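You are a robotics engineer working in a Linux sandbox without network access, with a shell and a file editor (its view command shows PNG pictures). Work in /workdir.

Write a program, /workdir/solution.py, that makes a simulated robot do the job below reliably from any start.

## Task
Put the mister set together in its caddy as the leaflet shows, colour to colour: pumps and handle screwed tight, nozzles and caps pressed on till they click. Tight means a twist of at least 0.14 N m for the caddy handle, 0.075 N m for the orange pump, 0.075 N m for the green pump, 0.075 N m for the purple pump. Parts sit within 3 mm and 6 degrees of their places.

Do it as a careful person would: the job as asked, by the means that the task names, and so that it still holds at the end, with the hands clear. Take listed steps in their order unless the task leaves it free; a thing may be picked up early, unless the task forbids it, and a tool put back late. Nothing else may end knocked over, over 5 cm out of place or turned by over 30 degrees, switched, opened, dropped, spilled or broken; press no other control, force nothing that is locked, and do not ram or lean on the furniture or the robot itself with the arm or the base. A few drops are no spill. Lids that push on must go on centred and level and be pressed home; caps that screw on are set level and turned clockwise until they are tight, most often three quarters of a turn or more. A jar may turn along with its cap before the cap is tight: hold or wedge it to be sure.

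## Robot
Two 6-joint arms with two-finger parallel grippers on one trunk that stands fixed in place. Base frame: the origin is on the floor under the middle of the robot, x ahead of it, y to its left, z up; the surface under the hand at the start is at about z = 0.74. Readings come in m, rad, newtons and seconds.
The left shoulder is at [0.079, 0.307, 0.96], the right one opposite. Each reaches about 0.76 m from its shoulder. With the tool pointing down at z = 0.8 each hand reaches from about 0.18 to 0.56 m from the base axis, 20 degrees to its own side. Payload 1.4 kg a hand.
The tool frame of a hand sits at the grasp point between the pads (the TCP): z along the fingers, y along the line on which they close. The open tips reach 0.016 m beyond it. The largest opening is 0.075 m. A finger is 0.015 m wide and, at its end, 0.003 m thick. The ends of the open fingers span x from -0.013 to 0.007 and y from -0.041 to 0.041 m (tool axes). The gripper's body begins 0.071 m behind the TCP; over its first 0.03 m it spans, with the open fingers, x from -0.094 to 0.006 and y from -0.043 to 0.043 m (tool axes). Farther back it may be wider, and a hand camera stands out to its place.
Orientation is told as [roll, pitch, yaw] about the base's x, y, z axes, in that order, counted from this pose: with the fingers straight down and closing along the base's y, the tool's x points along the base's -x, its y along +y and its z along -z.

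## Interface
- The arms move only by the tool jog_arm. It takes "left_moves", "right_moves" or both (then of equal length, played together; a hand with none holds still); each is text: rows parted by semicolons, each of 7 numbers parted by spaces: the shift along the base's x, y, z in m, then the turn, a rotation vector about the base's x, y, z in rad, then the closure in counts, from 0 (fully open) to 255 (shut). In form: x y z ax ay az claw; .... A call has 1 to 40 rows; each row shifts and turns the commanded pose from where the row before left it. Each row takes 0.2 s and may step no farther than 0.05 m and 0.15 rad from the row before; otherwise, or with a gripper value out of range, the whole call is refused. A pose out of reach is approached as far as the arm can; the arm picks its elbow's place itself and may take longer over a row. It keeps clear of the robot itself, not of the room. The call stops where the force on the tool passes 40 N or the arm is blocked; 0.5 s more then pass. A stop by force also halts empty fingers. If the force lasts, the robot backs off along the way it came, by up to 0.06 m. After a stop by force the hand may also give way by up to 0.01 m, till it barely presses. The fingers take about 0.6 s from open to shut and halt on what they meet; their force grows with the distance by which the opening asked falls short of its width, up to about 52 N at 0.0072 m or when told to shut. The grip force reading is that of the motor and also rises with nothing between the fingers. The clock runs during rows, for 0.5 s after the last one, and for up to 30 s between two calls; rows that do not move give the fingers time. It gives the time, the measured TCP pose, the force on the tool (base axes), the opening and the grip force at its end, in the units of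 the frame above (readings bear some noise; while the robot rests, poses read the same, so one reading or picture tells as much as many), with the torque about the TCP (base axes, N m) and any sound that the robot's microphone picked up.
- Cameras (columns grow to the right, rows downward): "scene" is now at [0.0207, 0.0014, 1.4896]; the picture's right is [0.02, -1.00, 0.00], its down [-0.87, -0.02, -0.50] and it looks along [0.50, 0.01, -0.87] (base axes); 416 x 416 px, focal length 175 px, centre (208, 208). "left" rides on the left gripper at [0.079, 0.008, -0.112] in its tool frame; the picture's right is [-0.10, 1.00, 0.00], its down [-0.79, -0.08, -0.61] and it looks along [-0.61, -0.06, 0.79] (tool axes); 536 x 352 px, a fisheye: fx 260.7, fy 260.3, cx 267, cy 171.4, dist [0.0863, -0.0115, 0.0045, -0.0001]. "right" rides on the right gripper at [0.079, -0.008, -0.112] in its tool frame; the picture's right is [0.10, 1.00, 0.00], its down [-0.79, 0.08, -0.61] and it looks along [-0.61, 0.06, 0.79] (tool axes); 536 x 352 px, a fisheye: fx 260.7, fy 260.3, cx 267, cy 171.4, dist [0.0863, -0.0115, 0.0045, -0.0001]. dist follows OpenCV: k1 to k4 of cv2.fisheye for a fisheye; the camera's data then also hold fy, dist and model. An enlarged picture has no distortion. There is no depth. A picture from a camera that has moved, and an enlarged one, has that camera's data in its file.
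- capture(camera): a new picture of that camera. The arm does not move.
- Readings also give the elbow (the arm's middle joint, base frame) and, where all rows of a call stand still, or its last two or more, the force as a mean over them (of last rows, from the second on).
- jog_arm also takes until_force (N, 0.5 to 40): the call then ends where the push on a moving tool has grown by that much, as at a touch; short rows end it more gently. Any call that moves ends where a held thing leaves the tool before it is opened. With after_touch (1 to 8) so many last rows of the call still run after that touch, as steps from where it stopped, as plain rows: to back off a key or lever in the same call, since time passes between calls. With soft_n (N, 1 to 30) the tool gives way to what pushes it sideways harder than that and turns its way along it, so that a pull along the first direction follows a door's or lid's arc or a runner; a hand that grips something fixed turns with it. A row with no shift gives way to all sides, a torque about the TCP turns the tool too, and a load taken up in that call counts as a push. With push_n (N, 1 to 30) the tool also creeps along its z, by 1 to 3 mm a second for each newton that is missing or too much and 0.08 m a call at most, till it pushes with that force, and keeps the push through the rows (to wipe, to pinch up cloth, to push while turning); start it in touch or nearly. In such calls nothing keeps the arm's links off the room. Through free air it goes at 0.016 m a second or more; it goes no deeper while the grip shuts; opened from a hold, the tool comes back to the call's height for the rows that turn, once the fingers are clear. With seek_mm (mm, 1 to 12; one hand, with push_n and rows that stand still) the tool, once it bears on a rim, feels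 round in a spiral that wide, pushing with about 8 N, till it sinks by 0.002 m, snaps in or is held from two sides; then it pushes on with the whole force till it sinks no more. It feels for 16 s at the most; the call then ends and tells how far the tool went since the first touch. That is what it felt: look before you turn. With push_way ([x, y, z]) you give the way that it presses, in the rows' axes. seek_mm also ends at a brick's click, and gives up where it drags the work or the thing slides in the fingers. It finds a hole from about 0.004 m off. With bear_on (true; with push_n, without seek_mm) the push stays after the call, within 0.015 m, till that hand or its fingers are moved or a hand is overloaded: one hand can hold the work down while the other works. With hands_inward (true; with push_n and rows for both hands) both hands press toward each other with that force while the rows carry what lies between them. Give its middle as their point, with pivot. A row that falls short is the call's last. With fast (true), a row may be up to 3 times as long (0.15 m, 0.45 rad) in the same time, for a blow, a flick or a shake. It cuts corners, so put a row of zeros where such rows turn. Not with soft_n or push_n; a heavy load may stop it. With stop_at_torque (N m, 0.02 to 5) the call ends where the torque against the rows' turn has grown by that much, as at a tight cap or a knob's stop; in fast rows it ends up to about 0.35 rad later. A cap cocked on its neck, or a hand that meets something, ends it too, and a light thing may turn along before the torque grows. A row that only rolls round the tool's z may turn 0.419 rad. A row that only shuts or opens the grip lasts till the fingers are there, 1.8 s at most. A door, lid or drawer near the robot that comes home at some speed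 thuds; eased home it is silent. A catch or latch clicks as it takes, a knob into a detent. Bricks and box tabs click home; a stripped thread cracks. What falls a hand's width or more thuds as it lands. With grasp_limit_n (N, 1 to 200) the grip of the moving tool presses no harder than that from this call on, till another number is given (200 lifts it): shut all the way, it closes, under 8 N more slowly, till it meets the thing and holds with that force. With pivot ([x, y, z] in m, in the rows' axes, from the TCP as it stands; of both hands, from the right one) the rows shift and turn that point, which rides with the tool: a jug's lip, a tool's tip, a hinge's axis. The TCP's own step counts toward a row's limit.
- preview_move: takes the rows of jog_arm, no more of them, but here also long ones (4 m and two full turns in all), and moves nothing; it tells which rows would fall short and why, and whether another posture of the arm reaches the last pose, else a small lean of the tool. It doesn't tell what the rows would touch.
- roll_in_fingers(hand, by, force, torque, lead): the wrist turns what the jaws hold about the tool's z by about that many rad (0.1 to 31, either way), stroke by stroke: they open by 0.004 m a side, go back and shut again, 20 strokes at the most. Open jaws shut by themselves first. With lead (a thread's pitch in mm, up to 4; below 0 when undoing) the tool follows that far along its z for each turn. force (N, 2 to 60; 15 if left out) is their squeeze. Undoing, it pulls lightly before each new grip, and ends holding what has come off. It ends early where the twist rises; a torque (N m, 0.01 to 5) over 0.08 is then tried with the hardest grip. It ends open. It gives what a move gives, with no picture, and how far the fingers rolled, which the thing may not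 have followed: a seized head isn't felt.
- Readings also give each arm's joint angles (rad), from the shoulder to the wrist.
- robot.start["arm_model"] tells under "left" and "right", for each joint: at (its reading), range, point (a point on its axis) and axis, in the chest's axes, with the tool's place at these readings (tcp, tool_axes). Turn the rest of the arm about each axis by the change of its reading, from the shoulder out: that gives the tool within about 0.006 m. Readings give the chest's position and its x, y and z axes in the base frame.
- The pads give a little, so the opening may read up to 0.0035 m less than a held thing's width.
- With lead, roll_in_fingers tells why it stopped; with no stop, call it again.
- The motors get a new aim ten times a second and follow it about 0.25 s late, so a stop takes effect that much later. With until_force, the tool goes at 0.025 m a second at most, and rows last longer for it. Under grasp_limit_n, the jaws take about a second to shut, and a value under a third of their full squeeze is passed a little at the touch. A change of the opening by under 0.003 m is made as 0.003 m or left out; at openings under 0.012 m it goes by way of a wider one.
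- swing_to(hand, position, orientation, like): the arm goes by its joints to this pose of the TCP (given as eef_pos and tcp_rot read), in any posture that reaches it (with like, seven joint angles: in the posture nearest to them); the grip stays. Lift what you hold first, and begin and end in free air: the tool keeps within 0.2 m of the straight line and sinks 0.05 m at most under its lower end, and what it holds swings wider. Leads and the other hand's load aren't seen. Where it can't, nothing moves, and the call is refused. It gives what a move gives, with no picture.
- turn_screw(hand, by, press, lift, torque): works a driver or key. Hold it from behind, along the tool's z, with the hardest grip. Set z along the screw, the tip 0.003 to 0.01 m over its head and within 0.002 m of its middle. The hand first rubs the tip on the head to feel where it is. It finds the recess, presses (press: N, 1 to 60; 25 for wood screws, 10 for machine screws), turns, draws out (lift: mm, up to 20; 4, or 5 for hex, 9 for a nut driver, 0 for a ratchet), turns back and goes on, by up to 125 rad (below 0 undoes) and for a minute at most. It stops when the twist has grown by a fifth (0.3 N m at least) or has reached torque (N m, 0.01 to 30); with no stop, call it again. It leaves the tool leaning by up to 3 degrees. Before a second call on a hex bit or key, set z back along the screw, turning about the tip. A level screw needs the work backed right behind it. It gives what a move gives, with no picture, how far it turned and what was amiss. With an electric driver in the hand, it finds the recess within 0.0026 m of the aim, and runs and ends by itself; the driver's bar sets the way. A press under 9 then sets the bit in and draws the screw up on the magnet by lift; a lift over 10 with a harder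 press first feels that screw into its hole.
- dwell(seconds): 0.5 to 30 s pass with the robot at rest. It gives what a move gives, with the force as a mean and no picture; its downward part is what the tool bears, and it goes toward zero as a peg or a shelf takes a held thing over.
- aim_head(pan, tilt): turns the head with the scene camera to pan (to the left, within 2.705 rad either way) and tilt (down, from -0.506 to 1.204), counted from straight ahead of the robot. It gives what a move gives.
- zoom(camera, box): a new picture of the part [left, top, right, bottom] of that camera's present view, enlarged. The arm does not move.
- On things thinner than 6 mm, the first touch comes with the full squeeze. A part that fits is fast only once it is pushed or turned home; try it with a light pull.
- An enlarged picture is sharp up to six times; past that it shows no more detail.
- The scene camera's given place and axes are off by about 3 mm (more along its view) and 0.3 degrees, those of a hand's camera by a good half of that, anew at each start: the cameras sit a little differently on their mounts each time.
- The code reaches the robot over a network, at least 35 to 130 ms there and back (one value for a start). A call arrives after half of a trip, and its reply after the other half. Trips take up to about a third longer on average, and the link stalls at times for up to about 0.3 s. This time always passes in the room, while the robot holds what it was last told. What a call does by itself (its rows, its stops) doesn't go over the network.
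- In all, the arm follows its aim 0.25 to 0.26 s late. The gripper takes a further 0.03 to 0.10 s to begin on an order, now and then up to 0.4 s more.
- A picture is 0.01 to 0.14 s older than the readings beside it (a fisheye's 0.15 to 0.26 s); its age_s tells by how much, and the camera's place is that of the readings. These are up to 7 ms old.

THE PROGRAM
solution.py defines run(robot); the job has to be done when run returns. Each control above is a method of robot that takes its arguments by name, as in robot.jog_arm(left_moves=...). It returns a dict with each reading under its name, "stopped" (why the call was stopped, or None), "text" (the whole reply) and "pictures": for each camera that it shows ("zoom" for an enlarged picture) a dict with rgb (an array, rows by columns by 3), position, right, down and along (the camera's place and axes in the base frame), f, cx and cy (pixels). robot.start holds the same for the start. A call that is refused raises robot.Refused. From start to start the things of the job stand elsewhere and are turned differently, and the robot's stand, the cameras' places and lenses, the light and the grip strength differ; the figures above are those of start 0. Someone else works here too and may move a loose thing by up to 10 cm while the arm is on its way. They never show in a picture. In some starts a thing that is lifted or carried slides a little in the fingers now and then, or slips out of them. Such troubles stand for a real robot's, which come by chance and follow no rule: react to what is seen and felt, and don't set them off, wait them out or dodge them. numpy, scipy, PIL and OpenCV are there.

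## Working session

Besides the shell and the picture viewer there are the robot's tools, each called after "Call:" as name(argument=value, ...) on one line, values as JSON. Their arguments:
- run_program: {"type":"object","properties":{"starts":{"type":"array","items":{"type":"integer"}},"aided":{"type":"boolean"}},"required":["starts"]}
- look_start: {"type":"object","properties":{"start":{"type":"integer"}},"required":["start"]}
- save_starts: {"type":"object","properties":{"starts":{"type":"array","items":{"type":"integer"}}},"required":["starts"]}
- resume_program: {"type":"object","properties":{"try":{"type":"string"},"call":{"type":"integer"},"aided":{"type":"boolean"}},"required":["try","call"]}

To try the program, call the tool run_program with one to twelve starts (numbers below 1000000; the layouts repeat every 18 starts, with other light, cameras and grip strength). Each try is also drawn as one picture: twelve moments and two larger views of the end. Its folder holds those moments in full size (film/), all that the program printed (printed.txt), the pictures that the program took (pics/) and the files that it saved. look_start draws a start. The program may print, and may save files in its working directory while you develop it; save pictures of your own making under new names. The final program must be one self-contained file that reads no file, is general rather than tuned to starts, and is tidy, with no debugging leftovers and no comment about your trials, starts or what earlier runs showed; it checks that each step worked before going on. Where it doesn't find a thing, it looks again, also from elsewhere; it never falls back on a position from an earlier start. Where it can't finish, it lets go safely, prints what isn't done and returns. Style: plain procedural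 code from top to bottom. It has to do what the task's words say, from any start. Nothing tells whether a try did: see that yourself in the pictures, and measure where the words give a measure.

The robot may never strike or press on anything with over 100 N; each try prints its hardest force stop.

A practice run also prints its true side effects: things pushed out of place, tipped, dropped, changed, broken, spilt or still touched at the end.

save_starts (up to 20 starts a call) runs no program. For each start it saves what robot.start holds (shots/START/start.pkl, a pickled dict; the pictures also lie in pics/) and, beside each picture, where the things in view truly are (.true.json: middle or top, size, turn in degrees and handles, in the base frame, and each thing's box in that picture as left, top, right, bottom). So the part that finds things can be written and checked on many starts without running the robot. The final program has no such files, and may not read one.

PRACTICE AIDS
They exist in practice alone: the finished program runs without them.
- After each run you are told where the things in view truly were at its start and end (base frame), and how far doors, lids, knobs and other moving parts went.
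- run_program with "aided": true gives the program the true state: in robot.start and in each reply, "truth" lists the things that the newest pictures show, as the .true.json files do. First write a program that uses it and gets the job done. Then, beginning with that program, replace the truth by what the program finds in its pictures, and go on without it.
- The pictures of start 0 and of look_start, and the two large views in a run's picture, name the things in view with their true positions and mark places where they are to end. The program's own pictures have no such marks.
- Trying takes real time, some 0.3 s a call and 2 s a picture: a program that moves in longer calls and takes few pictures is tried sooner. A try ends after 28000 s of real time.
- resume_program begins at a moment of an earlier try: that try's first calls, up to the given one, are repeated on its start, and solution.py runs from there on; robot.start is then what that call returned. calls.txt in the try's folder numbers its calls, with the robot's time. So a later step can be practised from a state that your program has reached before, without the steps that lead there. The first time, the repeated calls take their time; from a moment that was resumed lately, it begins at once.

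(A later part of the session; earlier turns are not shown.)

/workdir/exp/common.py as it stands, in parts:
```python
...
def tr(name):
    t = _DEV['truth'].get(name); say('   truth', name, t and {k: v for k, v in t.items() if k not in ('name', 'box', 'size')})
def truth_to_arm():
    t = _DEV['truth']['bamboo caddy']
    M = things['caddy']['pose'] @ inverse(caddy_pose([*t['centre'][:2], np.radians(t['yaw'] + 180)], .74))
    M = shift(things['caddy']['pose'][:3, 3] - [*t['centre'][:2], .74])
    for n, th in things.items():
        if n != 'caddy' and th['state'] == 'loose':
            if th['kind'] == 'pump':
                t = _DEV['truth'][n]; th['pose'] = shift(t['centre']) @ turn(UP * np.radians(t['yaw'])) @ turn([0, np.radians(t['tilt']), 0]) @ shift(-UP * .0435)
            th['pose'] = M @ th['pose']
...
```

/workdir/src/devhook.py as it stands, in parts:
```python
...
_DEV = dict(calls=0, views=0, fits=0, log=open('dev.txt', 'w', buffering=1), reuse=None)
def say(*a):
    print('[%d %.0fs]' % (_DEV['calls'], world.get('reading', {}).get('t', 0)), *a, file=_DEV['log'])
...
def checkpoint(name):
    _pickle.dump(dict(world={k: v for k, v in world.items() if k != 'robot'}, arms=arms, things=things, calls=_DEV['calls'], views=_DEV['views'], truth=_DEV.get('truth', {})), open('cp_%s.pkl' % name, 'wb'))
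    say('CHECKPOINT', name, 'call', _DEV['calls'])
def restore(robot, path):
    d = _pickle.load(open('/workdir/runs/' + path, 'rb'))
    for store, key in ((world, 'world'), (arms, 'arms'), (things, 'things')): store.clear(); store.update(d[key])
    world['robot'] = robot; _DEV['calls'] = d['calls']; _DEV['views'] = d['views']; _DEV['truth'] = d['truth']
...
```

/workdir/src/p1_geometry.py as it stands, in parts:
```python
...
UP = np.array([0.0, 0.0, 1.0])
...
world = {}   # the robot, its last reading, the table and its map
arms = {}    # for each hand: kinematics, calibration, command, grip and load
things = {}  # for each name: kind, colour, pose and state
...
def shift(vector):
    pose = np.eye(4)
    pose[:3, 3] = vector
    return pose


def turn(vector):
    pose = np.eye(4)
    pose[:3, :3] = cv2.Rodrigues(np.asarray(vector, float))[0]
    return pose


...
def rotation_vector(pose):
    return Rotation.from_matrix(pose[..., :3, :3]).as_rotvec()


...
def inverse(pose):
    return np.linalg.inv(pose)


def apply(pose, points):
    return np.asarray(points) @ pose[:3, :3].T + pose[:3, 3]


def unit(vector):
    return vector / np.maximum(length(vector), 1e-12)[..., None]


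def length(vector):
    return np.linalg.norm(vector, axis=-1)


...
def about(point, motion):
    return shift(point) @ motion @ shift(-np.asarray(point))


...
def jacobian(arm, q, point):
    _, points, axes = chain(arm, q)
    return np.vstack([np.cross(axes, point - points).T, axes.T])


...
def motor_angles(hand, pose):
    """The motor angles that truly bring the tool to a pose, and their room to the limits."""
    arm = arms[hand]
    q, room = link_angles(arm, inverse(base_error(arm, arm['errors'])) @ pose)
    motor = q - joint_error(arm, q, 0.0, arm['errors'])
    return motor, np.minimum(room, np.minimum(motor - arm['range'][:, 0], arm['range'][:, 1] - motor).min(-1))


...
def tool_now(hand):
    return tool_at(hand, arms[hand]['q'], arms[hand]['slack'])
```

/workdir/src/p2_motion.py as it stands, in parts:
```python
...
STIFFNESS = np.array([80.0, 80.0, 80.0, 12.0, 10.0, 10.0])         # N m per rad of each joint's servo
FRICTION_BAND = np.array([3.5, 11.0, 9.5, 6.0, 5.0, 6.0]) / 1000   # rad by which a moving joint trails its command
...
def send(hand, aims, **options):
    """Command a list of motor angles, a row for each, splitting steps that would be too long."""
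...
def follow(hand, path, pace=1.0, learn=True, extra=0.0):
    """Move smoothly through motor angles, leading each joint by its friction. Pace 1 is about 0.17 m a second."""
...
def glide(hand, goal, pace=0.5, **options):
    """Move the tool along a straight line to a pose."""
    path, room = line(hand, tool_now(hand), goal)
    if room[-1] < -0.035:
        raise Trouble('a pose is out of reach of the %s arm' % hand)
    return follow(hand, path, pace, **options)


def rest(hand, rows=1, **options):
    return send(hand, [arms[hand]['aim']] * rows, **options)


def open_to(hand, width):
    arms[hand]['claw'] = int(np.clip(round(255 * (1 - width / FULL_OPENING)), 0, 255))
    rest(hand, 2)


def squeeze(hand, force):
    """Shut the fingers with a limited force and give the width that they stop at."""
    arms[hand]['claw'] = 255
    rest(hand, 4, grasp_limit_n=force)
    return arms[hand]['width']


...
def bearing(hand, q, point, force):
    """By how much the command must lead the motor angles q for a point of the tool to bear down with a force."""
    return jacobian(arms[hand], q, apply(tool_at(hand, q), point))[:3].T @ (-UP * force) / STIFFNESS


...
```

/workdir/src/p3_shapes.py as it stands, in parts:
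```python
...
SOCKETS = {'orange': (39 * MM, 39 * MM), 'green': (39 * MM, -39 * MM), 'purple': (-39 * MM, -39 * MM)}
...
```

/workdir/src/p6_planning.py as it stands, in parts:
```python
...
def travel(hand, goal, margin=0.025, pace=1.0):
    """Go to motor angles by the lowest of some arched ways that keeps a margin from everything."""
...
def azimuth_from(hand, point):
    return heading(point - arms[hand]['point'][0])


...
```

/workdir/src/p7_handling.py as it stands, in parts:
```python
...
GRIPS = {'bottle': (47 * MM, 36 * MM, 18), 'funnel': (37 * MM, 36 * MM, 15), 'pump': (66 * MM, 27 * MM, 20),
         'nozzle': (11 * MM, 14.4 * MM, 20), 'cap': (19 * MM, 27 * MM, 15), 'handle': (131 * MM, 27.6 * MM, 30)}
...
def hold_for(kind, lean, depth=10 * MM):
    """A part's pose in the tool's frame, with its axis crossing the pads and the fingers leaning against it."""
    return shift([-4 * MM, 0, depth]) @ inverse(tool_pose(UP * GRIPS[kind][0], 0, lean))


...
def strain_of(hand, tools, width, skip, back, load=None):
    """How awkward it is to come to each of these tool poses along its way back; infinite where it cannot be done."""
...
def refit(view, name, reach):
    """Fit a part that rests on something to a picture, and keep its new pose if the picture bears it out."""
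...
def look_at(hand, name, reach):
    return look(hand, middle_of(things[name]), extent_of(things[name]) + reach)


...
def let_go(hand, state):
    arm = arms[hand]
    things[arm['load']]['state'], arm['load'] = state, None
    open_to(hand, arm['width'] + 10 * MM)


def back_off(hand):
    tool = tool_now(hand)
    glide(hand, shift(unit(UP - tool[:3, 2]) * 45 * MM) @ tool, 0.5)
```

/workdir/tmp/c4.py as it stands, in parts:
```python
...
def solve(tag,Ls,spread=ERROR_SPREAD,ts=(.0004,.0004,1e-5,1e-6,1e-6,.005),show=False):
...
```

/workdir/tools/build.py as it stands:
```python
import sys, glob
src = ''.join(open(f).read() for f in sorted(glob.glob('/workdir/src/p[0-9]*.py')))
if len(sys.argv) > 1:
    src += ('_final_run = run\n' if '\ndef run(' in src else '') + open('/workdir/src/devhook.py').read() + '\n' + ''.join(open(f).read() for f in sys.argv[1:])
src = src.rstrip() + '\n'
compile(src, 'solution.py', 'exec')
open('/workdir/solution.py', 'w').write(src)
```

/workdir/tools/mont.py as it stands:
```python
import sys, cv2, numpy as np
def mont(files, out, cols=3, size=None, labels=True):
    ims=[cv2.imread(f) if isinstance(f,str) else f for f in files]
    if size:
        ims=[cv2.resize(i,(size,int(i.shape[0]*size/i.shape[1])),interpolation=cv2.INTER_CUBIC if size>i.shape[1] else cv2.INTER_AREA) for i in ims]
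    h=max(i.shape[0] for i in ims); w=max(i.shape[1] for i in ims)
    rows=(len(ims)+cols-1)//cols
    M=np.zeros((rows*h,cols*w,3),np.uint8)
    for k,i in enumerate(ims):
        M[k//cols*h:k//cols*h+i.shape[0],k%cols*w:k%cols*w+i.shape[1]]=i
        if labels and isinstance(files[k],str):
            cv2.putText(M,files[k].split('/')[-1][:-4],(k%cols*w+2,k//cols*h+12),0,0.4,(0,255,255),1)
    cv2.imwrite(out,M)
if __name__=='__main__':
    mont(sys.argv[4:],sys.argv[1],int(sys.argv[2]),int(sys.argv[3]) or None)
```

View /workdir/runs/019_start0/film.png

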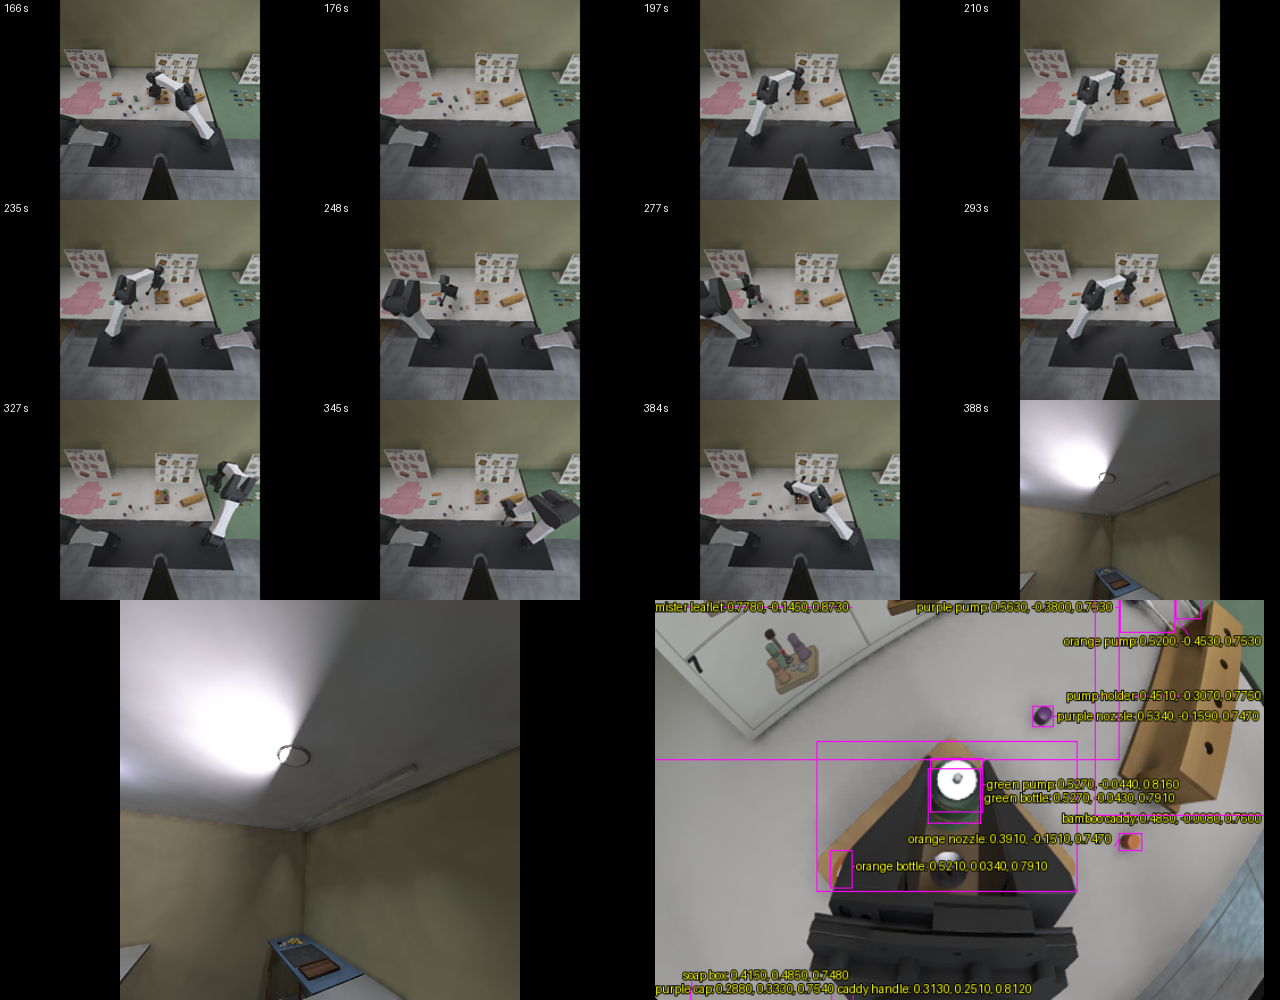

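```bash
cd /workdir; python3 tools/mont.py tmp/m.png 3 420 runs/019_start0/v/0{33,34,35,36,37,38,39,32,28}.jpg
```

```text
(no output)
```

View /workdir/tmp/m.png

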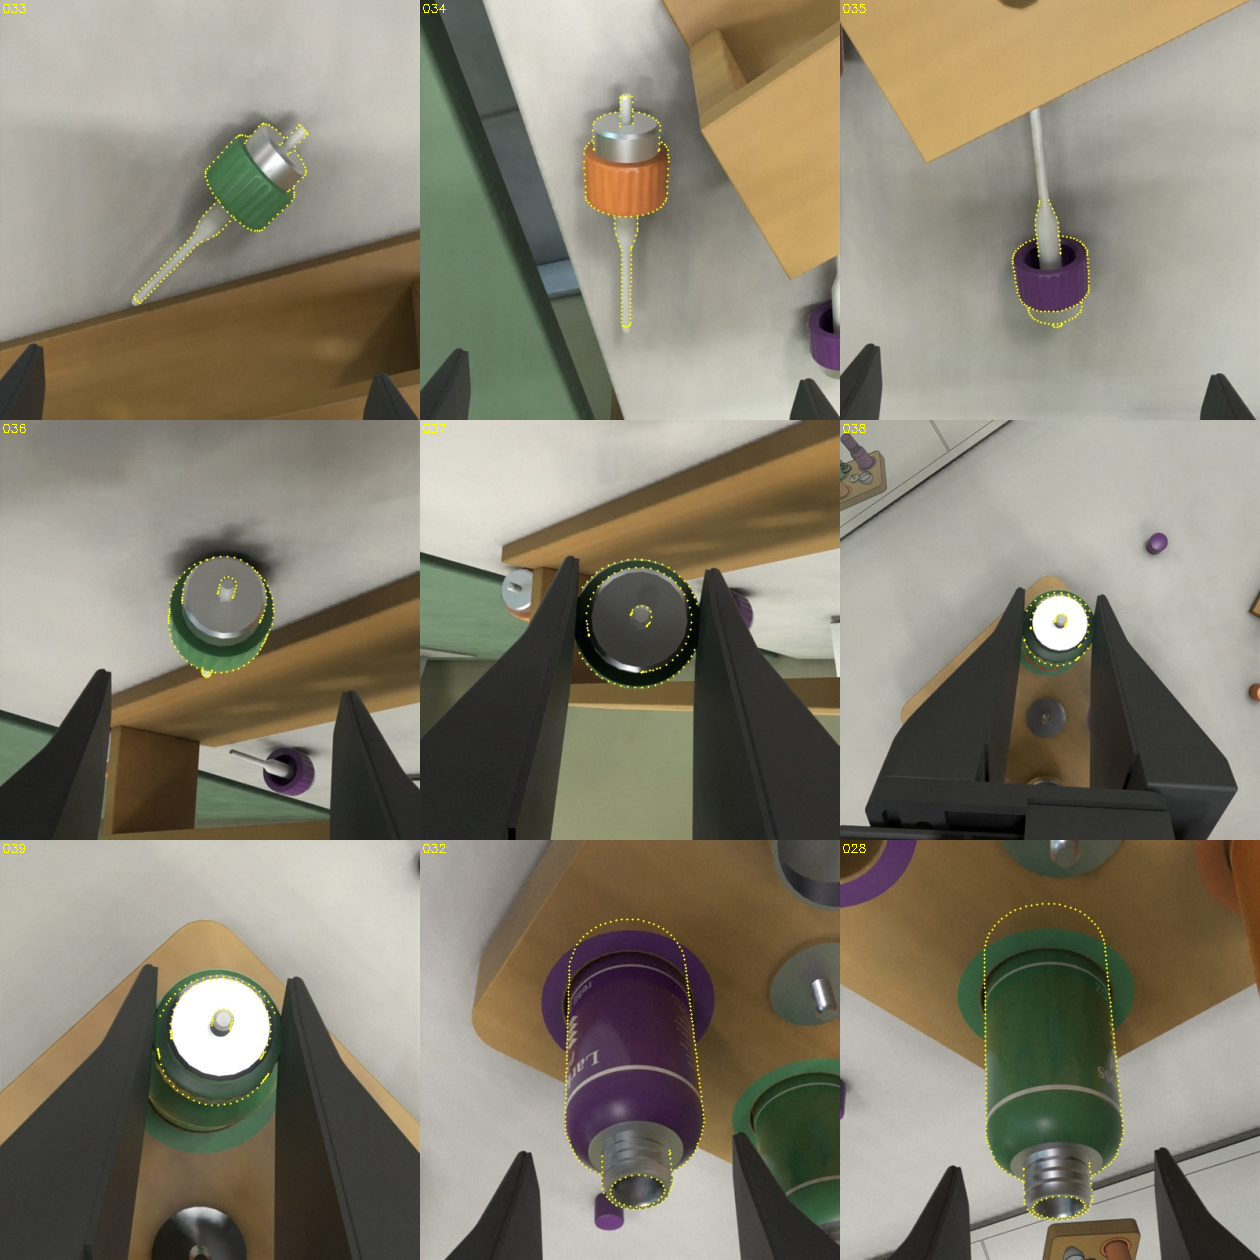

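```bash
cd /workdir; cat >> exp/common.py <<'E'
def screw_plan(h, name, axis, skip):
    kind = things[name]['kind']; best = (-np.inf,)
    yaws = np.radians(np.arange(-174, 181, 6)) + azimuth_from(h, axis[:3, 3])
    for lean in np.radians(np.arange(0, 51, 10)):
        tools = np.array([shift(axis[:3, 3]) @ turn(UP * y) @ inverse(hold_for(kind, lean)) for y in yaws])
        cost = strain_of(h, tools, GRIPS[kind][1] + .012, [name, *skip], UP * .012)
        q = motor_angles(h, tools)[0]
        for n in range(4, 22):
            for i in range(len(yaws) - n):
                c = cost[i:i + n + 1]
                if np.isfinite(c).all() and np.abs(np.diff(q[i:i + n + 1], axis=0)).max() < .5:
                    score = 3 * np.log(n) - c.max() * .5 - c.mean() * .5
                    if score > best[0]: best = (score, lean, yaws[i + n], yaws[i], tools[i:i + n + 1][::-1])
    say('screw plan', h, best[0], np.degrees(best[1:4]) if len(best) > 1 else None)
    return best
def twist_now(h, axis):
    r = world['reading']; F = np.array(r[h + '_ft_force']); M = np.array(r[h + '_moment'])
    a = arms[h]; J = jacobian(a, a['q'], axis)
    W = np.linalg.solve(J.T, -STIFFNESS * (a['aim'] - a['q']))
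    return (M + np.cross(tool_now(h)[:3, 3] - axis, F))[2], W[5], F[2]
E
cat > exp/e10.py <<'E'
def experiment(robot):
    restore(robot, '019_start0/cp_pump_in.pkl')
    h, name, seat = 'right', 'green pump', 'green bottle'; a = arms[h]
    things[seat]['pose'] = things['caddy']['pose'] @ shift([*SOCKETS['green'], .009])
    glide(h, tool_now(h), .2); let_go(h, 'set')
    things[name]['pose'] = things[seat]['pose'] @ shift(UP * .0235)
    back_off(h); rest(h); refit(look_at(h, name, .01), name, .003); tr(name); tr(seat)
    things[name]['pose'] = things[seat]['pose'] @ shift(UP * .0235)
    screw_plan('left', name, things[name]['pose'], [seat])
    _, lean, y0, y1, tools = screw_plan(h, name, things[name]['pose'], [seat])
    axis = apply(things[name]['pose'], UP * .066); point = apply(inverse(tools[0]), axis)
    travel(h, motor_angles(h, shift(UP * .04) @ tools[0])[0]); glide(h, tools[0], .3)
    checkpoint('ready')
    path = motor_angles(h, tools)[0]
    for k in range(7):
        say('grip', (apply(tool_now(h), point) - axis) * 1000, squeeze(h, 20) * 1000)
        pressed = np.array([q + bearing(h, q, point, 5) for q in path])
        send(h, [pressed[0]])
        half = len(path) // 2
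        for part in (pressed[:half + 1], pressed[half:]):
            way = np.clip(np.gradient(part, axis=0) / .003, -1, 1)
            send(h, part + way * FRICTION_BAND)
            say(' twist', np.array(twist_now(h, axis)) * [1000, 1000, 1], 'at', (apply(tool_now(h), point) - axis) * 1000, 'w', a['width'] * 1000)
        robot.capture(camera=h); tr(name); tr(seat)
        follow(h, [path[-1]], .3, learn=False)
        open_to(h, .039)
        follow(h, path[::-1], .8, learn=False)
    look_at(h, name, .01)
    checkpoint('screwed')
    robot.aim_head(pan=2.6, tilt=-.4)
E
python3 tools/build.py exp/common.py exp/e10.py
```

```text
(no output)
```

Call:
resume_program(try="019_start0", call=201, aided=true)

```text
start 0: the program ran to its end; ended at 519 s after 65 calls; force stops 0; side effects: none; picture: runs/020_start0/film.png
truly, at the start (base frame, m): bamboo caddy middle [0.485, -0.008, 0.76], turned -175.0 degrees; orange bottle middle [0.542, 0.135, 0.782], turned 167.0 degrees; green bottle middle [0.446, 0.251, 0.782], turned 158.0 degrees; purple bottle middle [0.431, 0.403, 0.782], turned -9.0 degrees; refill funnel middle [0.461, -0.332, 0.813], turned -158.0 degrees; caddy handle middle [0.313, 0.251, 0.812], turned -164.0 degrees; orange pump middle [0.52, -0.453, 0.753], turned -14.0 degrees; orange nozzle middle [0.391, -0.151, 0.747], turned -151.0 degrees; orange cap middle [0.365, 0.131, 0.754], turned -11.0 degrees; green pump middle [0.373, -0.296, 0.752], turned -130.0 degrees; green nozzle middle [0.346, 0.044, 0.747], turned 33.0 degrees; green cap middle [0.353, 0.189, 0.754], turned -174.0 degrees; purple pump middle [0.563, -0.38, 0.753], turned -179.0 degrees; purple nozzle middle [0.534, -0.159, 0.747], turned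 21.0 degrees; purple cap middle [0.288, 0.333, 0.754], turned 92.0 degrees; soap box middle [0.415, 0.485, 0.748], turned -84.0 degrees
truly, at the end (base frame, m): bamboo caddy middle [0.485, -0.008, 0.76], turned -175.0 degrees; orange bottle middle [0.52, 0.034, 0.791], turned 144.0 degrees; green bottle middle [0.528, -0.044, 0.791], turned -28.0 degrees; purple bottle middle [0.45, -0.051, 0.791], turned -64.0 degrees; refill funnel middle [0.443, 0.027, 0.77], turned -72.0 degrees; caddy handle middle [0.313, 0.251, 0.812], turned -164.0 degrees; orange nozzle middle [0.391, -0.151, 0.747], turned -151.0 degrees; orange cap middle [0.365, 0.131, 0.754], turned -11.0 degrees; green pump middle [0.528, -0.044, 0.81], turned -147.0 degrees; green nozzle middle [0.346, 0.044, 0.747], turned 33.0 degrees; green cap middle [0.353, 0.189, 0.754], turned -174.0 degrees; purple nozzle middle [0.534, -0.159, 0.747], turned 21.0 degrees; purple cap middle [0.288, 0.333, 0.754], turned 92.0 degrees; mister leaflet middle [0.778, -0.145, 0.873], turned -92.0 degrees; pink mailer right front ear middle [0.319, 0.685, 0.741], turned to -0.0 degrees (shut 90.0, open 0.0); pink mailer right inner wall middle [0.405, 0.606, 0.741], turned to 0.0 degrees (shut 90.0, open 0.0)
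truly, parts that move: pink mailer right front ear turns from 90 (shut) to 0 (open) degrees: -0 at the start, -0 to -0 on the way, -0 at the end; pink mailer right inner wall turns from 90 (shut) to 0 (open) degrees: 0 at the start, 0 to 0 on the way, 0 at the end; pink mailer right wall top turns from 90 (shut) to 0 (open) degrees: 0 at the start, 0 to 0 on the way, 0 at the end
```

```bash
cd /workdir; cut -c1-210 runs/020_start0/dev.txt | sed "s/'centre'//; s/np.float64//g"
```

```text
[206 391s]   fit v40 right ['pump'] share 0.65 n 128 d [ 0.44 -0.19  0.14] [-0.07 -0.03 -0.  ] sd [0.1  0.12 0.49]
[206 391s]    truth green pump {: [0.528, -0.044, 0.816], 'yaw': 16.0, 'tilt': 0, 'foot_top_z': [0.772, 0.859]}
[206 391s]    truth green bottle {: [0.528, -0.044, 0.791], 'yaw': 154.0, 'tilt': 0, 'foot_top_z': [0.749, 0.833]}
[206 391s] screw plan left 6.223141279550878 [ 40.   11.6 -84.4]
[206 391s] screw plan right 7.762731223687391 [ 30.    94.18 -31.82]
[208 397s] CHECKPOINT ready call 208
[209 399s] grip [1.4  1.41 5.29] 26.0
[211 403s]  twist [ 81.31 106.96   5.3 ] at [ 0.52 -0.86 -1.09] w 26.0
[212 406s]  twist [  45.69 4971.57    3.8 ] at [ 0.41 -1.45 -1.38] w 26.0
[213 406s]    truth green pump {: [0.528, -0.045, 0.815], 'yaw': -110.0, 'tilt': 0, 'foot_top_z': [0.771, 0.858]}
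[213 406s]    truth green bottle {: [0.528, -0.045, 0.791], 'yaw': 153.0, 'tilt': 0, 'foot_top_z': [0.749, 0.833]}
[217 416s] grip [0.04 1.03 0.66] 26.200000000000003
[219 420s]  twist [ 53.52 206.23   7.5 ] at [ 0.39 -1.31 -0.23] w 26.200000000000003
[220 423s]  twist [  73.13 2888.62    4.3 ] at [ 0.3  -1.42 -0.98] w 26.200000000000003
[221 423s]    truth green pump {: [0.528, -0.044, 0.814], 'yaw': 123.0, 'tilt': 1, 'foot_top_z': [0.77, 0.858]}
[221 423s]    truth green bottle {: [0.528, -0.044, 0.791], 'yaw': 147.0, 'tilt': 1, 'foot_top_z': [0.749, 0.833]}
[225 433s] grip [-0.43  1.08  1.78] 26.0
[227 437s]  twist [ 49.92 167.87   5.7 ] at [ 0.95 -0.4  -0.21] w 26.0
[228 440s]  twist [ 121.1  1486.79    3.4 ] at [ 1.28 -1.11 -0.43] w 26.0
[229 440s]    truth green pump {: [0.528, -0.044, 0.813], 'yaw': -3.0, 'tilt': 0, 'foot_top_z': [0.769, 0.856]}
[229 440s]    truth green bottle {: [0.528, -0.044, 0.791], 'yaw': 144.0, 'tilt': 0, 'foot_top_z': [0.749, 0.833]}
[233 450s] grip [0.15 1.18 1.84] 26.0
[235 454s]  twist [ 57.08 198.68   5.8 ] at [ 1.65 -0.58  0.57] w 26.0
[236 457s]  twist [  86.12 1816.37    3.5 ] at [ 1.   -1.02 -0.09] w 26.0
[237 457s]    truth green pump {: [0.528, -0.044, 0.812], 'yaw': -129.0, 'tilt': 1, 'foot_top_z': [0.768, 0.856]}
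[237 457s]    truth green bottle {: [0.528, -0.044, 0.791], 'yaw': 139.0, 'tilt': 1, 'foot_top_z': [0.749, 0.833]}
[241 466s] grip [ 0.38  0.96 -0.2 ] 26.0
[243 470s]  twist [ 47.41 173.89   5.2 ] at [ 0.25 -0.24 -1.26] w 26.0
[244 473s]  twist [  57.03 3694.25    5.5 ] at [ 0.6  -0.23 -1.97] w 26.0
[245 473s]    truth green pump {: [0.528, -0.043, 0.811], 'yaw': 105.0, 'tilt': 0, 'foot_top_z': [0.767, 0.854]}
[245 473s]    truth green bottle {: [0.528, -0.043, 0.791], 'yaw': 136.0, 'tilt': 0, 'foot_top_z': [0.749, 0.833]}
[249 484s] grip [-0.19  1.49  1.71] 26.0
[251 487s]  twist [ 30.64 197.92   5.9 ] at [ 1.37 -0.76 -0.15] w 26.0
[252 490s]  twist [ 114.17 3397.62    3.6 ] at [ 1.51 -1.35 -0.55] w 26.0
[253 490s]    truth green pump {: [0.528, -0.044, 0.81], 'yaw': -21.0, 'tilt': 1, 'foot_top_z': [0.766, 0.854]}
[253 490s]    truth green bottle {: [0.528, -0.044, 0.791], 'yaw': 93.0, 'tilt': 1, 'foot_top_z': [0.749, 0.833]}
[257 501s] grip [-0.61  1.6   1.38] 26.0
[259 505s]  twist [145.3  292.34   6.7 ] at [1.03 0.53 0.72] w 26.0
[260 508s]  twist [ 108.08 2867.23    4.4 ] at [ 1.06 -0.3   0.48] w 26.0
[261 508s]    truth green pump {: [0.528, -0.043, 0.81], 'yaw': -147.0, 'tilt': 0, 'foot_top_z': [0.766, 0.854]}
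[261 508s]    truth green bottle {: [0.528, -0.043, 0.791], 'yaw': -28.0, 'tilt': 0, 'foot_top_z': [0.749, 0.833]}
[265 516s] CHECKPOINT screwed call 265
[266 516s] END cpu 1
[266 516s] CHECKPOINT end call 266
```

```bash
cd /workdir
cat > exp/e11.py <<'E'
def experiment(robot):
    restore(robot, '020_start0/cp_screwed.pkl')
    h, name, seat = 'right', 'green pump', 'green bottle'; a = arms[h]
    things[name]['pose'] = things[seat]['pose'] @ shift(UP * .0175)
    _, lean, y0, y1, tools = screw_plan(h, name, things[name]['pose'], [seat])
    tools = tools[5:14]
    axis = apply(things[name]['pose'], UP * .066); point = apply(inverse(tools[0]), axis)
    path = motor_angles(h, tools)[0]
    follow(h, [path[0]], .5)
    for push, grip, stop in ((0, 0, None), (0, 0, .08), (5, 30, None), (10, 30, None), (10, 30, .1), (15, 30, .12), (15, 30, None), (20, 45, .2), (20, 45, None), (26, 45, None), (32, 45, None)):
        if grip: squeeze(h, grip)
        pressed = np.array([q + bearing(h, q, point, push) for q in path])
        send(h, np.linspace(a['aim'], pressed[0], 4)[1:])
        way = np.clip(np.gradient(pressed, axis=0) / .003, -1, 1)
        try:
            for part in ((slice(0, 9),) if stop else (slice(0, 4), slice(4, 7), slice(7, 9))):
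                send(h, (pressed + way * FRICTION_BAND)[part], **({'stop_at_torque': stop} if stop else {}))
                say(push, grip, stop, ' twist', np.array(twist_now(h, axis)) * [1000, 1000, 1], 'at', (apply(tool_now(h), point) - axis) * 1000, 'w', a['width'] * 1000)
        except Stopped as e:
            say(push, grip, stop, e, np.degrees(rotation_vector(tool_now(h) @ inverse(tools[0]))))
        robot.capture(camera=h); t = _DEV['truth']; say('   rel', (t[name]['yaw'] - t[seat]['yaw']) % 360, t[seat]['yaw'], t[name]['tilt'], t[name]['foot_top_z'], t['bamboo caddy']['yaw'])
        glide(h, tool_now(h), .3, learn=False)
        open_to(h, .039)
        follow(h, path[:int(np.argmin(length(path - a['q']))) + 1][::-1], .8, learn=False)
    robot.aim_head(pan=2.6, tilt=-.4)
E
python3 tools/build.py exp/common.py exp/e11.py
```

```text
(no output)
```

Call:
resume_program(try="020_start0", call=265, aided=true)

```text
start 0: the program ran to its end; ended at 649 s after 91 calls; force stops 0; side effects: none; picture: runs/021_start0/film.png
truly, at the start (base frame, m): bamboo caddy middle [0.485, -0.008, 0.76], turned -175.0 degrees; orange bottle middle [0.542, 0.135, 0.782], turned 167.0 degrees; green bottle middle [0.446, 0.251, 0.782], turned 158.0 degrees; purple bottle middle [0.431, 0.403, 0.782], turned -9.0 degrees; refill funnel middle [0.461, -0.332, 0.813], turned -158.0 degrees; caddy handle middle [0.313, 0.251, 0.812], turned -164.0 degrees; orange pump middle [0.52, -0.453, 0.753], turned -14.0 degrees; orange nozzle middle [0.391, -0.151, 0.747], turned -151.0 degrees; orange cap middle [0.365, 0.131, 0.754], turned -11.0 degrees; green pump middle [0.373, -0.296, 0.752], turned -130.0 degrees; green nozzle middle [0.346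, 0.044, 0.747], turned 33.0 degrees; green cap middle [0.353, 0.189, 0.754], turned -174.0 degrees; purple pump middle [0.563, -0.38, 0.753], turned -179.0 degrees; purple nozzle middle [0.534, -0.159, 0.747], turned 21.0 degrees; purple cap middle [0.288, 0.333, 0.754], turned 92.0 degrees; soap box middle [0.415, 0.485, 0.748], turned -84.0 degrees
truly, at the end (base frame, m): bamboo caddy middle [0.486, -0.008, 0.76], turned -175.0 degrees; orange bottle middle [0.521, 0.034, 0.791], turned 144.0 degrees; green bottle middle [0.528, -0.043, 0.791], turned -70.0 degrees; purple bottle middle [0.45, -0.051, 0.791], turned -64.0 degrees; refill funnel middle [0.443, 0.027, 0.77], turned -72.0 degrees; caddy handle middle [0.313, 0.251, 0.812], turned -164.0 degrees; orange cap middle [0.365, 0.131, 0.754], turned -11.0 degrees; green pump middle [0.528, -0.043, 0.81], turned 152.0 degrees; green nozzle middle [0.346, 0.044, 0.747], turned 33.0 degrees; green cap middle [0.353, 0.189, 0.754], turned -174.0 degrees; purple nozzle middle [0.534, -0.159, 0.747], turned 21.0 degrees; purple cap middle [0.288, 0.333, 0.754], turned 92.0 degrees; mister leaflet middle [0.778, -0.145, 0.873], turned -92.0 degrees; pink mailer right front ear middle [0.319, 0.685, 0.741], turned to -0.0 degrees (shut 90.0, open 0.0); pink mailer right inner wall middle [0.405, 0.606, 0.741], turned to 0.0 degrees (shut 90.0, open 0.0); soap box middle [0.415, 0.485, 0.748], turned -84.0 degrees
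truly, parts that move: pink mailer right front ear turns from 90 (shut) to 0 (open) degrees: -0 at the start, -0 to -0 on the way, -0 at the end; pink mailer right inner wall turns from 90 (shut) to 0 (open) degrees: 0 at the start, 0 to 0 on the way, 0 at the end
```

```bash
cd /workdir; cut -c1-250 runs/021_start0/dev.txt | sed "s/'centre'//; s/np.float64//g"
```

```text
[265 516s] screw plan right 7.762768148253201 [ 30.    94.18 -31.82]
[268 522s] 0 0 None  twist [ 70.39 379.53   0.5 ] at [-0.6  -1.6  -3.43] w 39.0
[269 523s] 0 0 None  twist [ 67.73 125.05   0.  ] at [-1.03 -2.55 -4.09] w 39.0
[270 524s] 0 0 None  twist [ 55.27 652.96   0.2 ] at [-0.28 -2.13 -3.02] w 39.0
[271 524s]    rel 241.0 -28.0 0 [0.767, 0.854] -175.0
[276 533s] 0 0 0.08  twist [ 69.3  444.11   0.  ] at [ 0.22 -1.6  -1.44] w 39.0
[277 533s]    rel 241.0 -28.0 0 [0.767, 0.854] -175.0
[283 543s] 5 30 None  twist [ 96.95 480.74   8.1 ] at [ 0.16 -0.98 -0.68] w 26.0
[284 544s] 5 30 None  twist [ 76.76 283.77   5.  ] at [-0.44 -0.58 -0.81] w 26.0
[285 545s] 5 30 None  twist [100.42 521.19   4.9 ] at [-0.63  0.28 -0.79] w 26.0
[286 545s]    rel 241.0 -76.0 0 [0.766, 0.854] -175.0
[292 554s] 10 30 None  twist [ 54.3  313.86  11.1 ] at [ 0.47 -0.3  -0.55] w 26.0
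[293 556s] 10 30 None  twist [104.13 312.7   10.9 ] at [ 0.76 -0.35 -0.55] w 26.0
[294 557s] 10 30 None  twist [ 71.76 565.7    8.4 ] at [ 0.78 -0.1  -0.1 ] w 26.0
[295 557s]    rel 232.0 -115.0 1 [0.766, 0.854] -175.0
[301 568s] 10 30 0.1  twist [ 74.14 505.12   9.6 ] at [-0.04 -0.83 -1.72] w 26.0
[302 568s]    rel 232.0 -162.0 1 [0.766, 0.854] -175.0
[308 579s] 15 30 0.12  twist [184.87 695.11  14.5 ] at [-1.12 -0.43 -3.11] w 26.0
[309 579s]    rel 229.0 153.0 1 [0.766, 0.853] -175.0
[315 589s] 15 30 None  twist [122.12 261.86  14.7 ] at [-1.13 -0.69 -1.78] w 26.0
[316 591s] 15 30 None  twist [186.76 269.29  15.  ] at [-0.52  0.09 -1.68] w 26.0
[317 592s] 15 30 None  twist [155.19 697.41  13.8 ] at [-0.94 -0.06 -1.94] w 26.0
[318 592s]    rel 229.0 106.0 0 [0.766, 0.853] -175.0
[324 602s] 20 45 0.2  twist [146.83 458.93  19.4 ] at [-3.21 -0.7  -5.04] w 26.0
[325 602s]    rel 222.0 65.0 1 [0.766, 0.853] -175.0
[331 612s] 20 45 None  twist [227.38 253.28  19.7 ] at [-2.93 -2.13 -4.34] w 26.0
[332 614s] 20 45 None  twist [187.78 353.65  20.3 ] at [-2.54 -0.98 -4.23] w 25.7
[333 615s] 20 45 None  twist [155.25 799.28  20.6 ] at [-2.44 -0.69 -4.16] w 25.7
[334 615s]    rel 222.0 18.0 1 [0.766, 0.853] -175.0
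[340 625s] 26 45 None  twist [185.47 388.45  23.5 ] at [-5.3  -2.92 -7.45] w 26.0
[341 626s] 26 45 None  twist [188.67 374.23  23.9 ] at [-5.72 -2.41 -9.5 ] w 26.0
[342 627s] 26 45 None  twist [172.06 510.81  24.9 ] at [ -5.37  -2.   -10.72] w 26.0
[343 627s]    rel 222.0 -29.0 1 [0.766, 0.853] -175.0
[349 638s] 32 45 None  twist [208.47 308.79  28.4 ] at [ -7.    -3.17 -14.94] w 26.0
[350 639s] 32 45 None  twist [254.34 418.09  29.2 ] at [ -6.82  -2.87 -15.08] w 26.0
[351 640s] 32 45 None  twist [234.22 802.72  28.4 ] at [ -6.49  -2.43 -15.29] w 26.0
[352 640s]    rel 221.0 -70.0 1 [0.766, 0.853] -175.0
[356 646s] END cpu 1
[356 646s] CHECKPOINT end call 356
```

```bash
cd /workdir; ls runs/021_start0/pics | grep png | tr '\n' ' '; python3 - <<'E'
import glob, cv2, numpy as np
fs=sorted(f for f in glob.glob('/workdir/runs/021_start0/pics/*right*.png'))
print(len(fs))
ims=[cv2.resize(cv2.imread(f)[130:290,200:360],None,fx=2.6,fy=2.6,interpolation=cv2.INTER_CUBIC) for f in fs]
sel=[ims[i] for i in (-9,-8,-5,-3,-2,-1)]
cv2.imwrite('/workdir/tmp/m.png',np.clip(np.vstack([np.hstack(sel[:3]),np.hstack(sel[3:])])*1.5,0,255))
E
```

```text
314_zoom.png 320_right.png 326_right.png 336_right.png 345_right.png 353_right.png 360_right.png 369_right.png 377_right.png 386_right.png 396_right.png 405_right.png 11[ WARN:0@0.142] global loadsave.cpp:1063 imwrite_ Unsupported depth image for selected encoder is fallbacked to CV_8U.
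```

View /workdir/tmp/m.png

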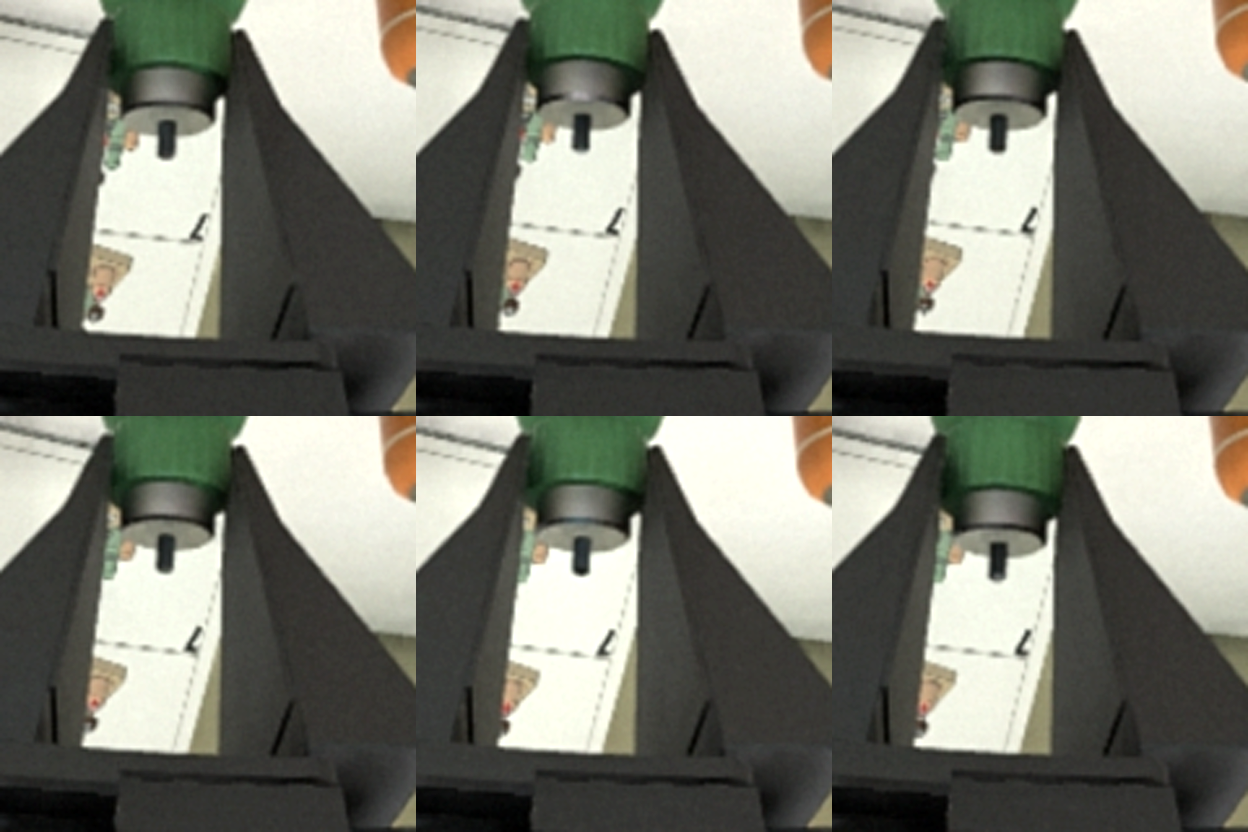

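```bash
cd /workdir; cat > exp/e12.py <<'E'
def experiment(robot):
    restore(robot, '020_start0/cp_screwed.pkl')
    h, name, seat = 'right', 'green pump', 'green bottle'; a = arms[h]
    things[name]['pose'] = things[seat]['pose'] @ shift(UP * .0175)
    _, lean, y0, y1, tools = screw_plan(h, name, things[name]['pose'], [seat])
    tools = tools[5:14]
    axis = apply(things[name]['pose'], UP * .066); point = apply(inverse(tools[0]), axis)
    path = motor_angles(h, tools)[0]
    follow(h, [path[0]], .5)
    inward = unit((things['caddy']['pose'][:3, 3] - axis) * [1, 1, 0])
    for push, side, moment, stop in ((12, 0, 0, None), (12, 2, .2, .1), (12, 2, .2, None), (12, 2, .5, .15), (12, 2, .5, None), (15, 4, .5, None), (15, 4, .9, None), (20, 6, 1.2, None)):
        squeeze(h, 45)
        lean = about(apply(things[seat]['pose'], UP * .008), turn(np.cross(UP, inward) * (.05 if side else 0)))
        leaned = motor_angles(h, lean @ tools)[0]
        wrench = np.r_[side * inward - UP * push, np.cross(UP, inward) * moment]
        pressed = np.array([q + jacobian(a, q, axis).T @ wrench / STIFFNESS for q in leaned])
        send(h, np.linspace(a['aim'], pressed[0], 4)[1:])
        way = np.clip(np.gradient(pressed, axis=0) / .003, -1, 1)
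        try:
            for part in ((slice(0, 9),) if stop else (slice(0, 4), slice(4, 7), slice(7, 9))):
                send(h, (pressed + way * FRICTION_BAND)[part], **({'stop_at_torque': stop} if stop else {}))
                say(push, side, moment, stop, ' twist %.0f' % (twist_now(h, axis)[0] * 1000), world['reading'][h + '_ft_force'], world['reading'][h + '_moment'], 'at', (apply(tool_now(h), point) - axis) * 1000)
        except Stopped as e:
            say(push, side, moment, stop, e, np.degrees(rotation_vector(tool_now(h) @ inverse(tools[0]))))
        robot.capture(camera=h); t = _DEV['truth']; say('   rel', (t[name]['yaw'] - t[seat]['yaw']) % 360, t[seat]['yaw'], t[name]['tilt'], t[name]['foot_top_z'], t['bamboo caddy']['yaw'], t['bamboo caddy']['centre'])
        k = int(np.argmin(length(path - a['q'])))
        follow(h, [path[k]], .3, learn=False)
        open_to(h, .039)
        follow(h, path[:k + 1][::-1], .8, learn=False)
    robot.aim_head(pan=2.6, tilt=-.4)
E
python3 tools/build.py exp/common.py exp/e12.py
```

```text
(no output)
```

Call:
resume_program(try="020_start0", call=265, aided=true)

```text
start 0: the program ran to its end; ended at 620 s after 70 calls; force stops 0; side effects: none; picture: runs/022_start0/film.png
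truly, at the start (base frame, m): bamboo caddy middle [0.485, -0.008, 0.76], turned -175.0 degrees; orange bottle middle [0.542, 0.135, 0.782], turned 167.0 degrees; green bottle middle [0.446, 0.251, 0.782], turned 158.0 degrees; purple bottle middle [0.431, 0.403, 0.782], turned -9.0 degrees; refill funnel middle [0.461, -0.332, 0.813], turned -158.0 degrees; caddy handle middle [0.313, 0.251, 0.812], turned -164.0 degrees; orange pump middle [0.52, -0.453, 0.753], turned -14.0 degrees; orange nozzle middle [0.391, -0.151, 0.747], turned -151.0 degrees; orange cap middle [0.365, 0.131, 0.754], turned -11.0 degrees; green pump middle [0.373, -0.296, 0.752], turned -130.0 degrees; green nozzle middle [0.346, 0.044, 0.747], turned 33.0 degrees; green cap middle [0.353, 0.189, 0.754], turned -174.0 degrees; purple pump middle [0.563, -0.38, 0.753], turned -179.0 degrees; purple nozzle middle [0.534, -0.159, 0.747], turned 21.0 degrees; purple cap middle [0.288, 0.333, 0.754], turned 92.0 degrees; soap box middle [0.415, 0.485, 0.748], turned -84.0 degrees
truly, at the end (base frame, m): bamboo caddy middle [0.485, -0.008, 0.76], turned -175.0 degrees; orange bottle middle [0.52, 0.034, 0.791], turned 144.0 degrees; green bottle middle [0.527, -0.043, 0.791], turned -32.0 degrees; purple bottle middle [0.45, -0.051, 0.791], turned -64.0 degrees; refill funnel middle [0.443, 0.027, 0.77], turned -72.0 degrees; caddy handle middle [0.313, 0.251, 0.812], turned -164.0 degrees; orange cap middle [0.365, 0.131, 0.754], turned -11.0 degrees; green pump middle [0.527, -0.043, 0.81], turned -170.0 degrees; green nozzle middle [0.346, 0.044, 0.747], turned 33.0 degrees; green cap middle [0.353, 0.189, 0.754], turned -174.0 degrees; purple nozzle middle [0.534, -0.159, 0.747],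 turned 21.0 degrees; purple cap middle [0.288, 0.333, 0.754], turned 92.0 degrees; mister leaflet middle [0.778, -0.145, 0.873], turned -92.0 degrees; pink mailer right front ear middle [0.319, 0.685, 0.741], turned to -0.0 degrees (shut 90.0, open 0.0); pink mailer right inner wall middle [0.405, 0.606, 0.741], turned to 0.0 degrees (shut 90.0, open 0.0); soap box middle [0.415, 0.485, 0.748], turned -84.0 degrees
truly, parts that move: pink mailer right front ear turns from 90 (shut) to 0 (open) degrees: -0 at the start, -0 to -0 on the way, -0 at the end; pink mailer right inner wall turns from 90 (shut) to 0 (open) degrees: 0 at the start, 0 to 0 on the way, 0 at the end
```

```bash
cd /workdir; cut -c1-250 runs/022_start0/dev.txt | sed "s/'centre'//; s/np.float64//g"
```

```text
[265 516s] screw plan right 7.762768148253201 [ 30.    94.18 -31.82]
[269 524s] 12 0 0 None  twist 124 [0.9, 0.6, 12.5] [-0.06, -0.16, 0.12] at [-0.96 -2.53 -4.54]
[270 525s] 12 0 0 None  twist 112 [1.2, 0.5, 11.3] [-0.02, -0.18, 0.11] at [-1.46 -1.23 -4.78]
[271 526s] 12 0 0 None  twist 126 [-2.6, -2.8, 10.4] [-0.02, -0.19, 0.11] at [-1.48 -1.48 -4.79]
[272 526s]    rel 234.0 -68.0 1 [0.766, 0.854] -175.0 [0.485, -0.008, 0.76]
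[278 537s] 12 2 0.2 0.1  twist 123 [0.0, -2.6, 11.6] [0.04, -0.04, 0.09] at [-4.48  2.41 -1.4 ]
[279 537s]    rel 233.0 -115.0 2 [0.766, 0.854] -175.0 [0.485, -0.008, 0.76]
[285 547s] 12 2 0.2 None  twist 135 [3.4, -1.8, 12.8] [0.03, 0.01, 0.1] at [-4.93  1.62 -0.87]
[286 548s] 12 2 0.2 None  twist 85 [0.1, -2.0, 11.1] [-0.01, -0.06, 0.06] at [-4.94  2.49 -1.33]
[287 549s] 12 2 0.2 None  twist 149 [-1.6, -2.9, 12.1] [0.07, -0.03, 0.11] at [-4.82  2.91 -1.24]
[288 549s]    rel 233.0 -163.0 2 [0.766, 0.854] -175.0 [0.485, -0.008, 0.76]
[294 560s] 12 2 0.5 0.15  twist 133 [-2.0, -2.8, 12.6] [0.09, -0.08, 0.1] at [-3.44  2.32 -1.7 ]
[295 560s]    rel 233.0 149.0 2 [0.766, 0.854] -175.0 [0.485, -0.008, 0.76]
[301 571s] 12 2 0.5 None  twist 98 [1.4, -0.3, 10.4] [0.1, 0.02, 0.09] at [-4.33  2.5  -1.54]
[302 572s] 12 2 0.5 None  twist 112 [0.3, -1.0, 11.7] [0.1, -0.04, 0.1] at [-3.45  2.48 -1.78]
[303 573s] 12 2 0.5 None  twist 113 [-0.3, -1.1, 10.7] [-0.01, 0.0, 0.1] at [-3.53  2.31 -1.4 ]
[304 573s]    rel 233.0 102.0 3 [0.766, 0.855] -175.0 [0.485, -0.008, 0.76]
[310 583s] 15 4 0.5 None  twist 141 [2.7, -0.4, 14.3] [0.02, -0.02, 0.13] at [-6.37  3.56 -2.25]
[311 584s] 15 4 0.5 None  twist 153 [2.8, -1.7, 15.0] [0.01, -0.04, 0.13] at [-5.63  3.74 -2.27]
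[312 585s] 15 4 0.5 None  twist 221 [-0.1, -4.3, 14.5] [0.02, -0.07, 0.16] at [-5.96  3.9  -2.6 ]
[313 585s]    rel 229.0 58.0 2 [0.766, 0.854] -175.0 [0.485, -0.008, 0.76]
[319 596s] 15 4 0.9 None  twist 140 [2.0, -2.1, 13.5] [0.1, 0.01, 0.11] at [-5.96  3.52 -2.26]
[320 597s] 15 4 0.9 None  twist 182 [0.0, -2.4, 14.0] [0.1, -0.05, 0.15] at [-5.73  4.18 -2.97]
[321 598s] 15 4 0.9 None  twist 152 [-1.6, -2.8, 14.4] [0.11, -0.04, 0.11] at [-5.67  4.1  -2.66]
[322 598s]    rel 229.0 10.0 3 [0.766, 0.855] -175.0 [0.485, -0.008, 0.76]
[328 609s] 20 6 1.2 None  twist 148 [1.6, -1.7, 18.5] [0.1, -0.06, 0.12] at [-9.36  4.44 -4.29]
[329 610s] 20 6 1.2 None  twist 231 [2.0, -1.4, 20.8] [0.1, -0.02, 0.21] at [-9.03  4.93 -4.97]
[330 611s] 20 6 1.2 None  twist 273 [-1.0, -4.6, 19.7] [0.08, -0.15, 0.2] at [-6.78  5.7  -3.63]
[331 611s]    rel 222.0 -29.0 4 [0.766, 0.855] -175.0 [0.485, -0.008, 0.76]
[335 617s] END cpu 1
[335 617s] CHECKPOINT end call 335
```

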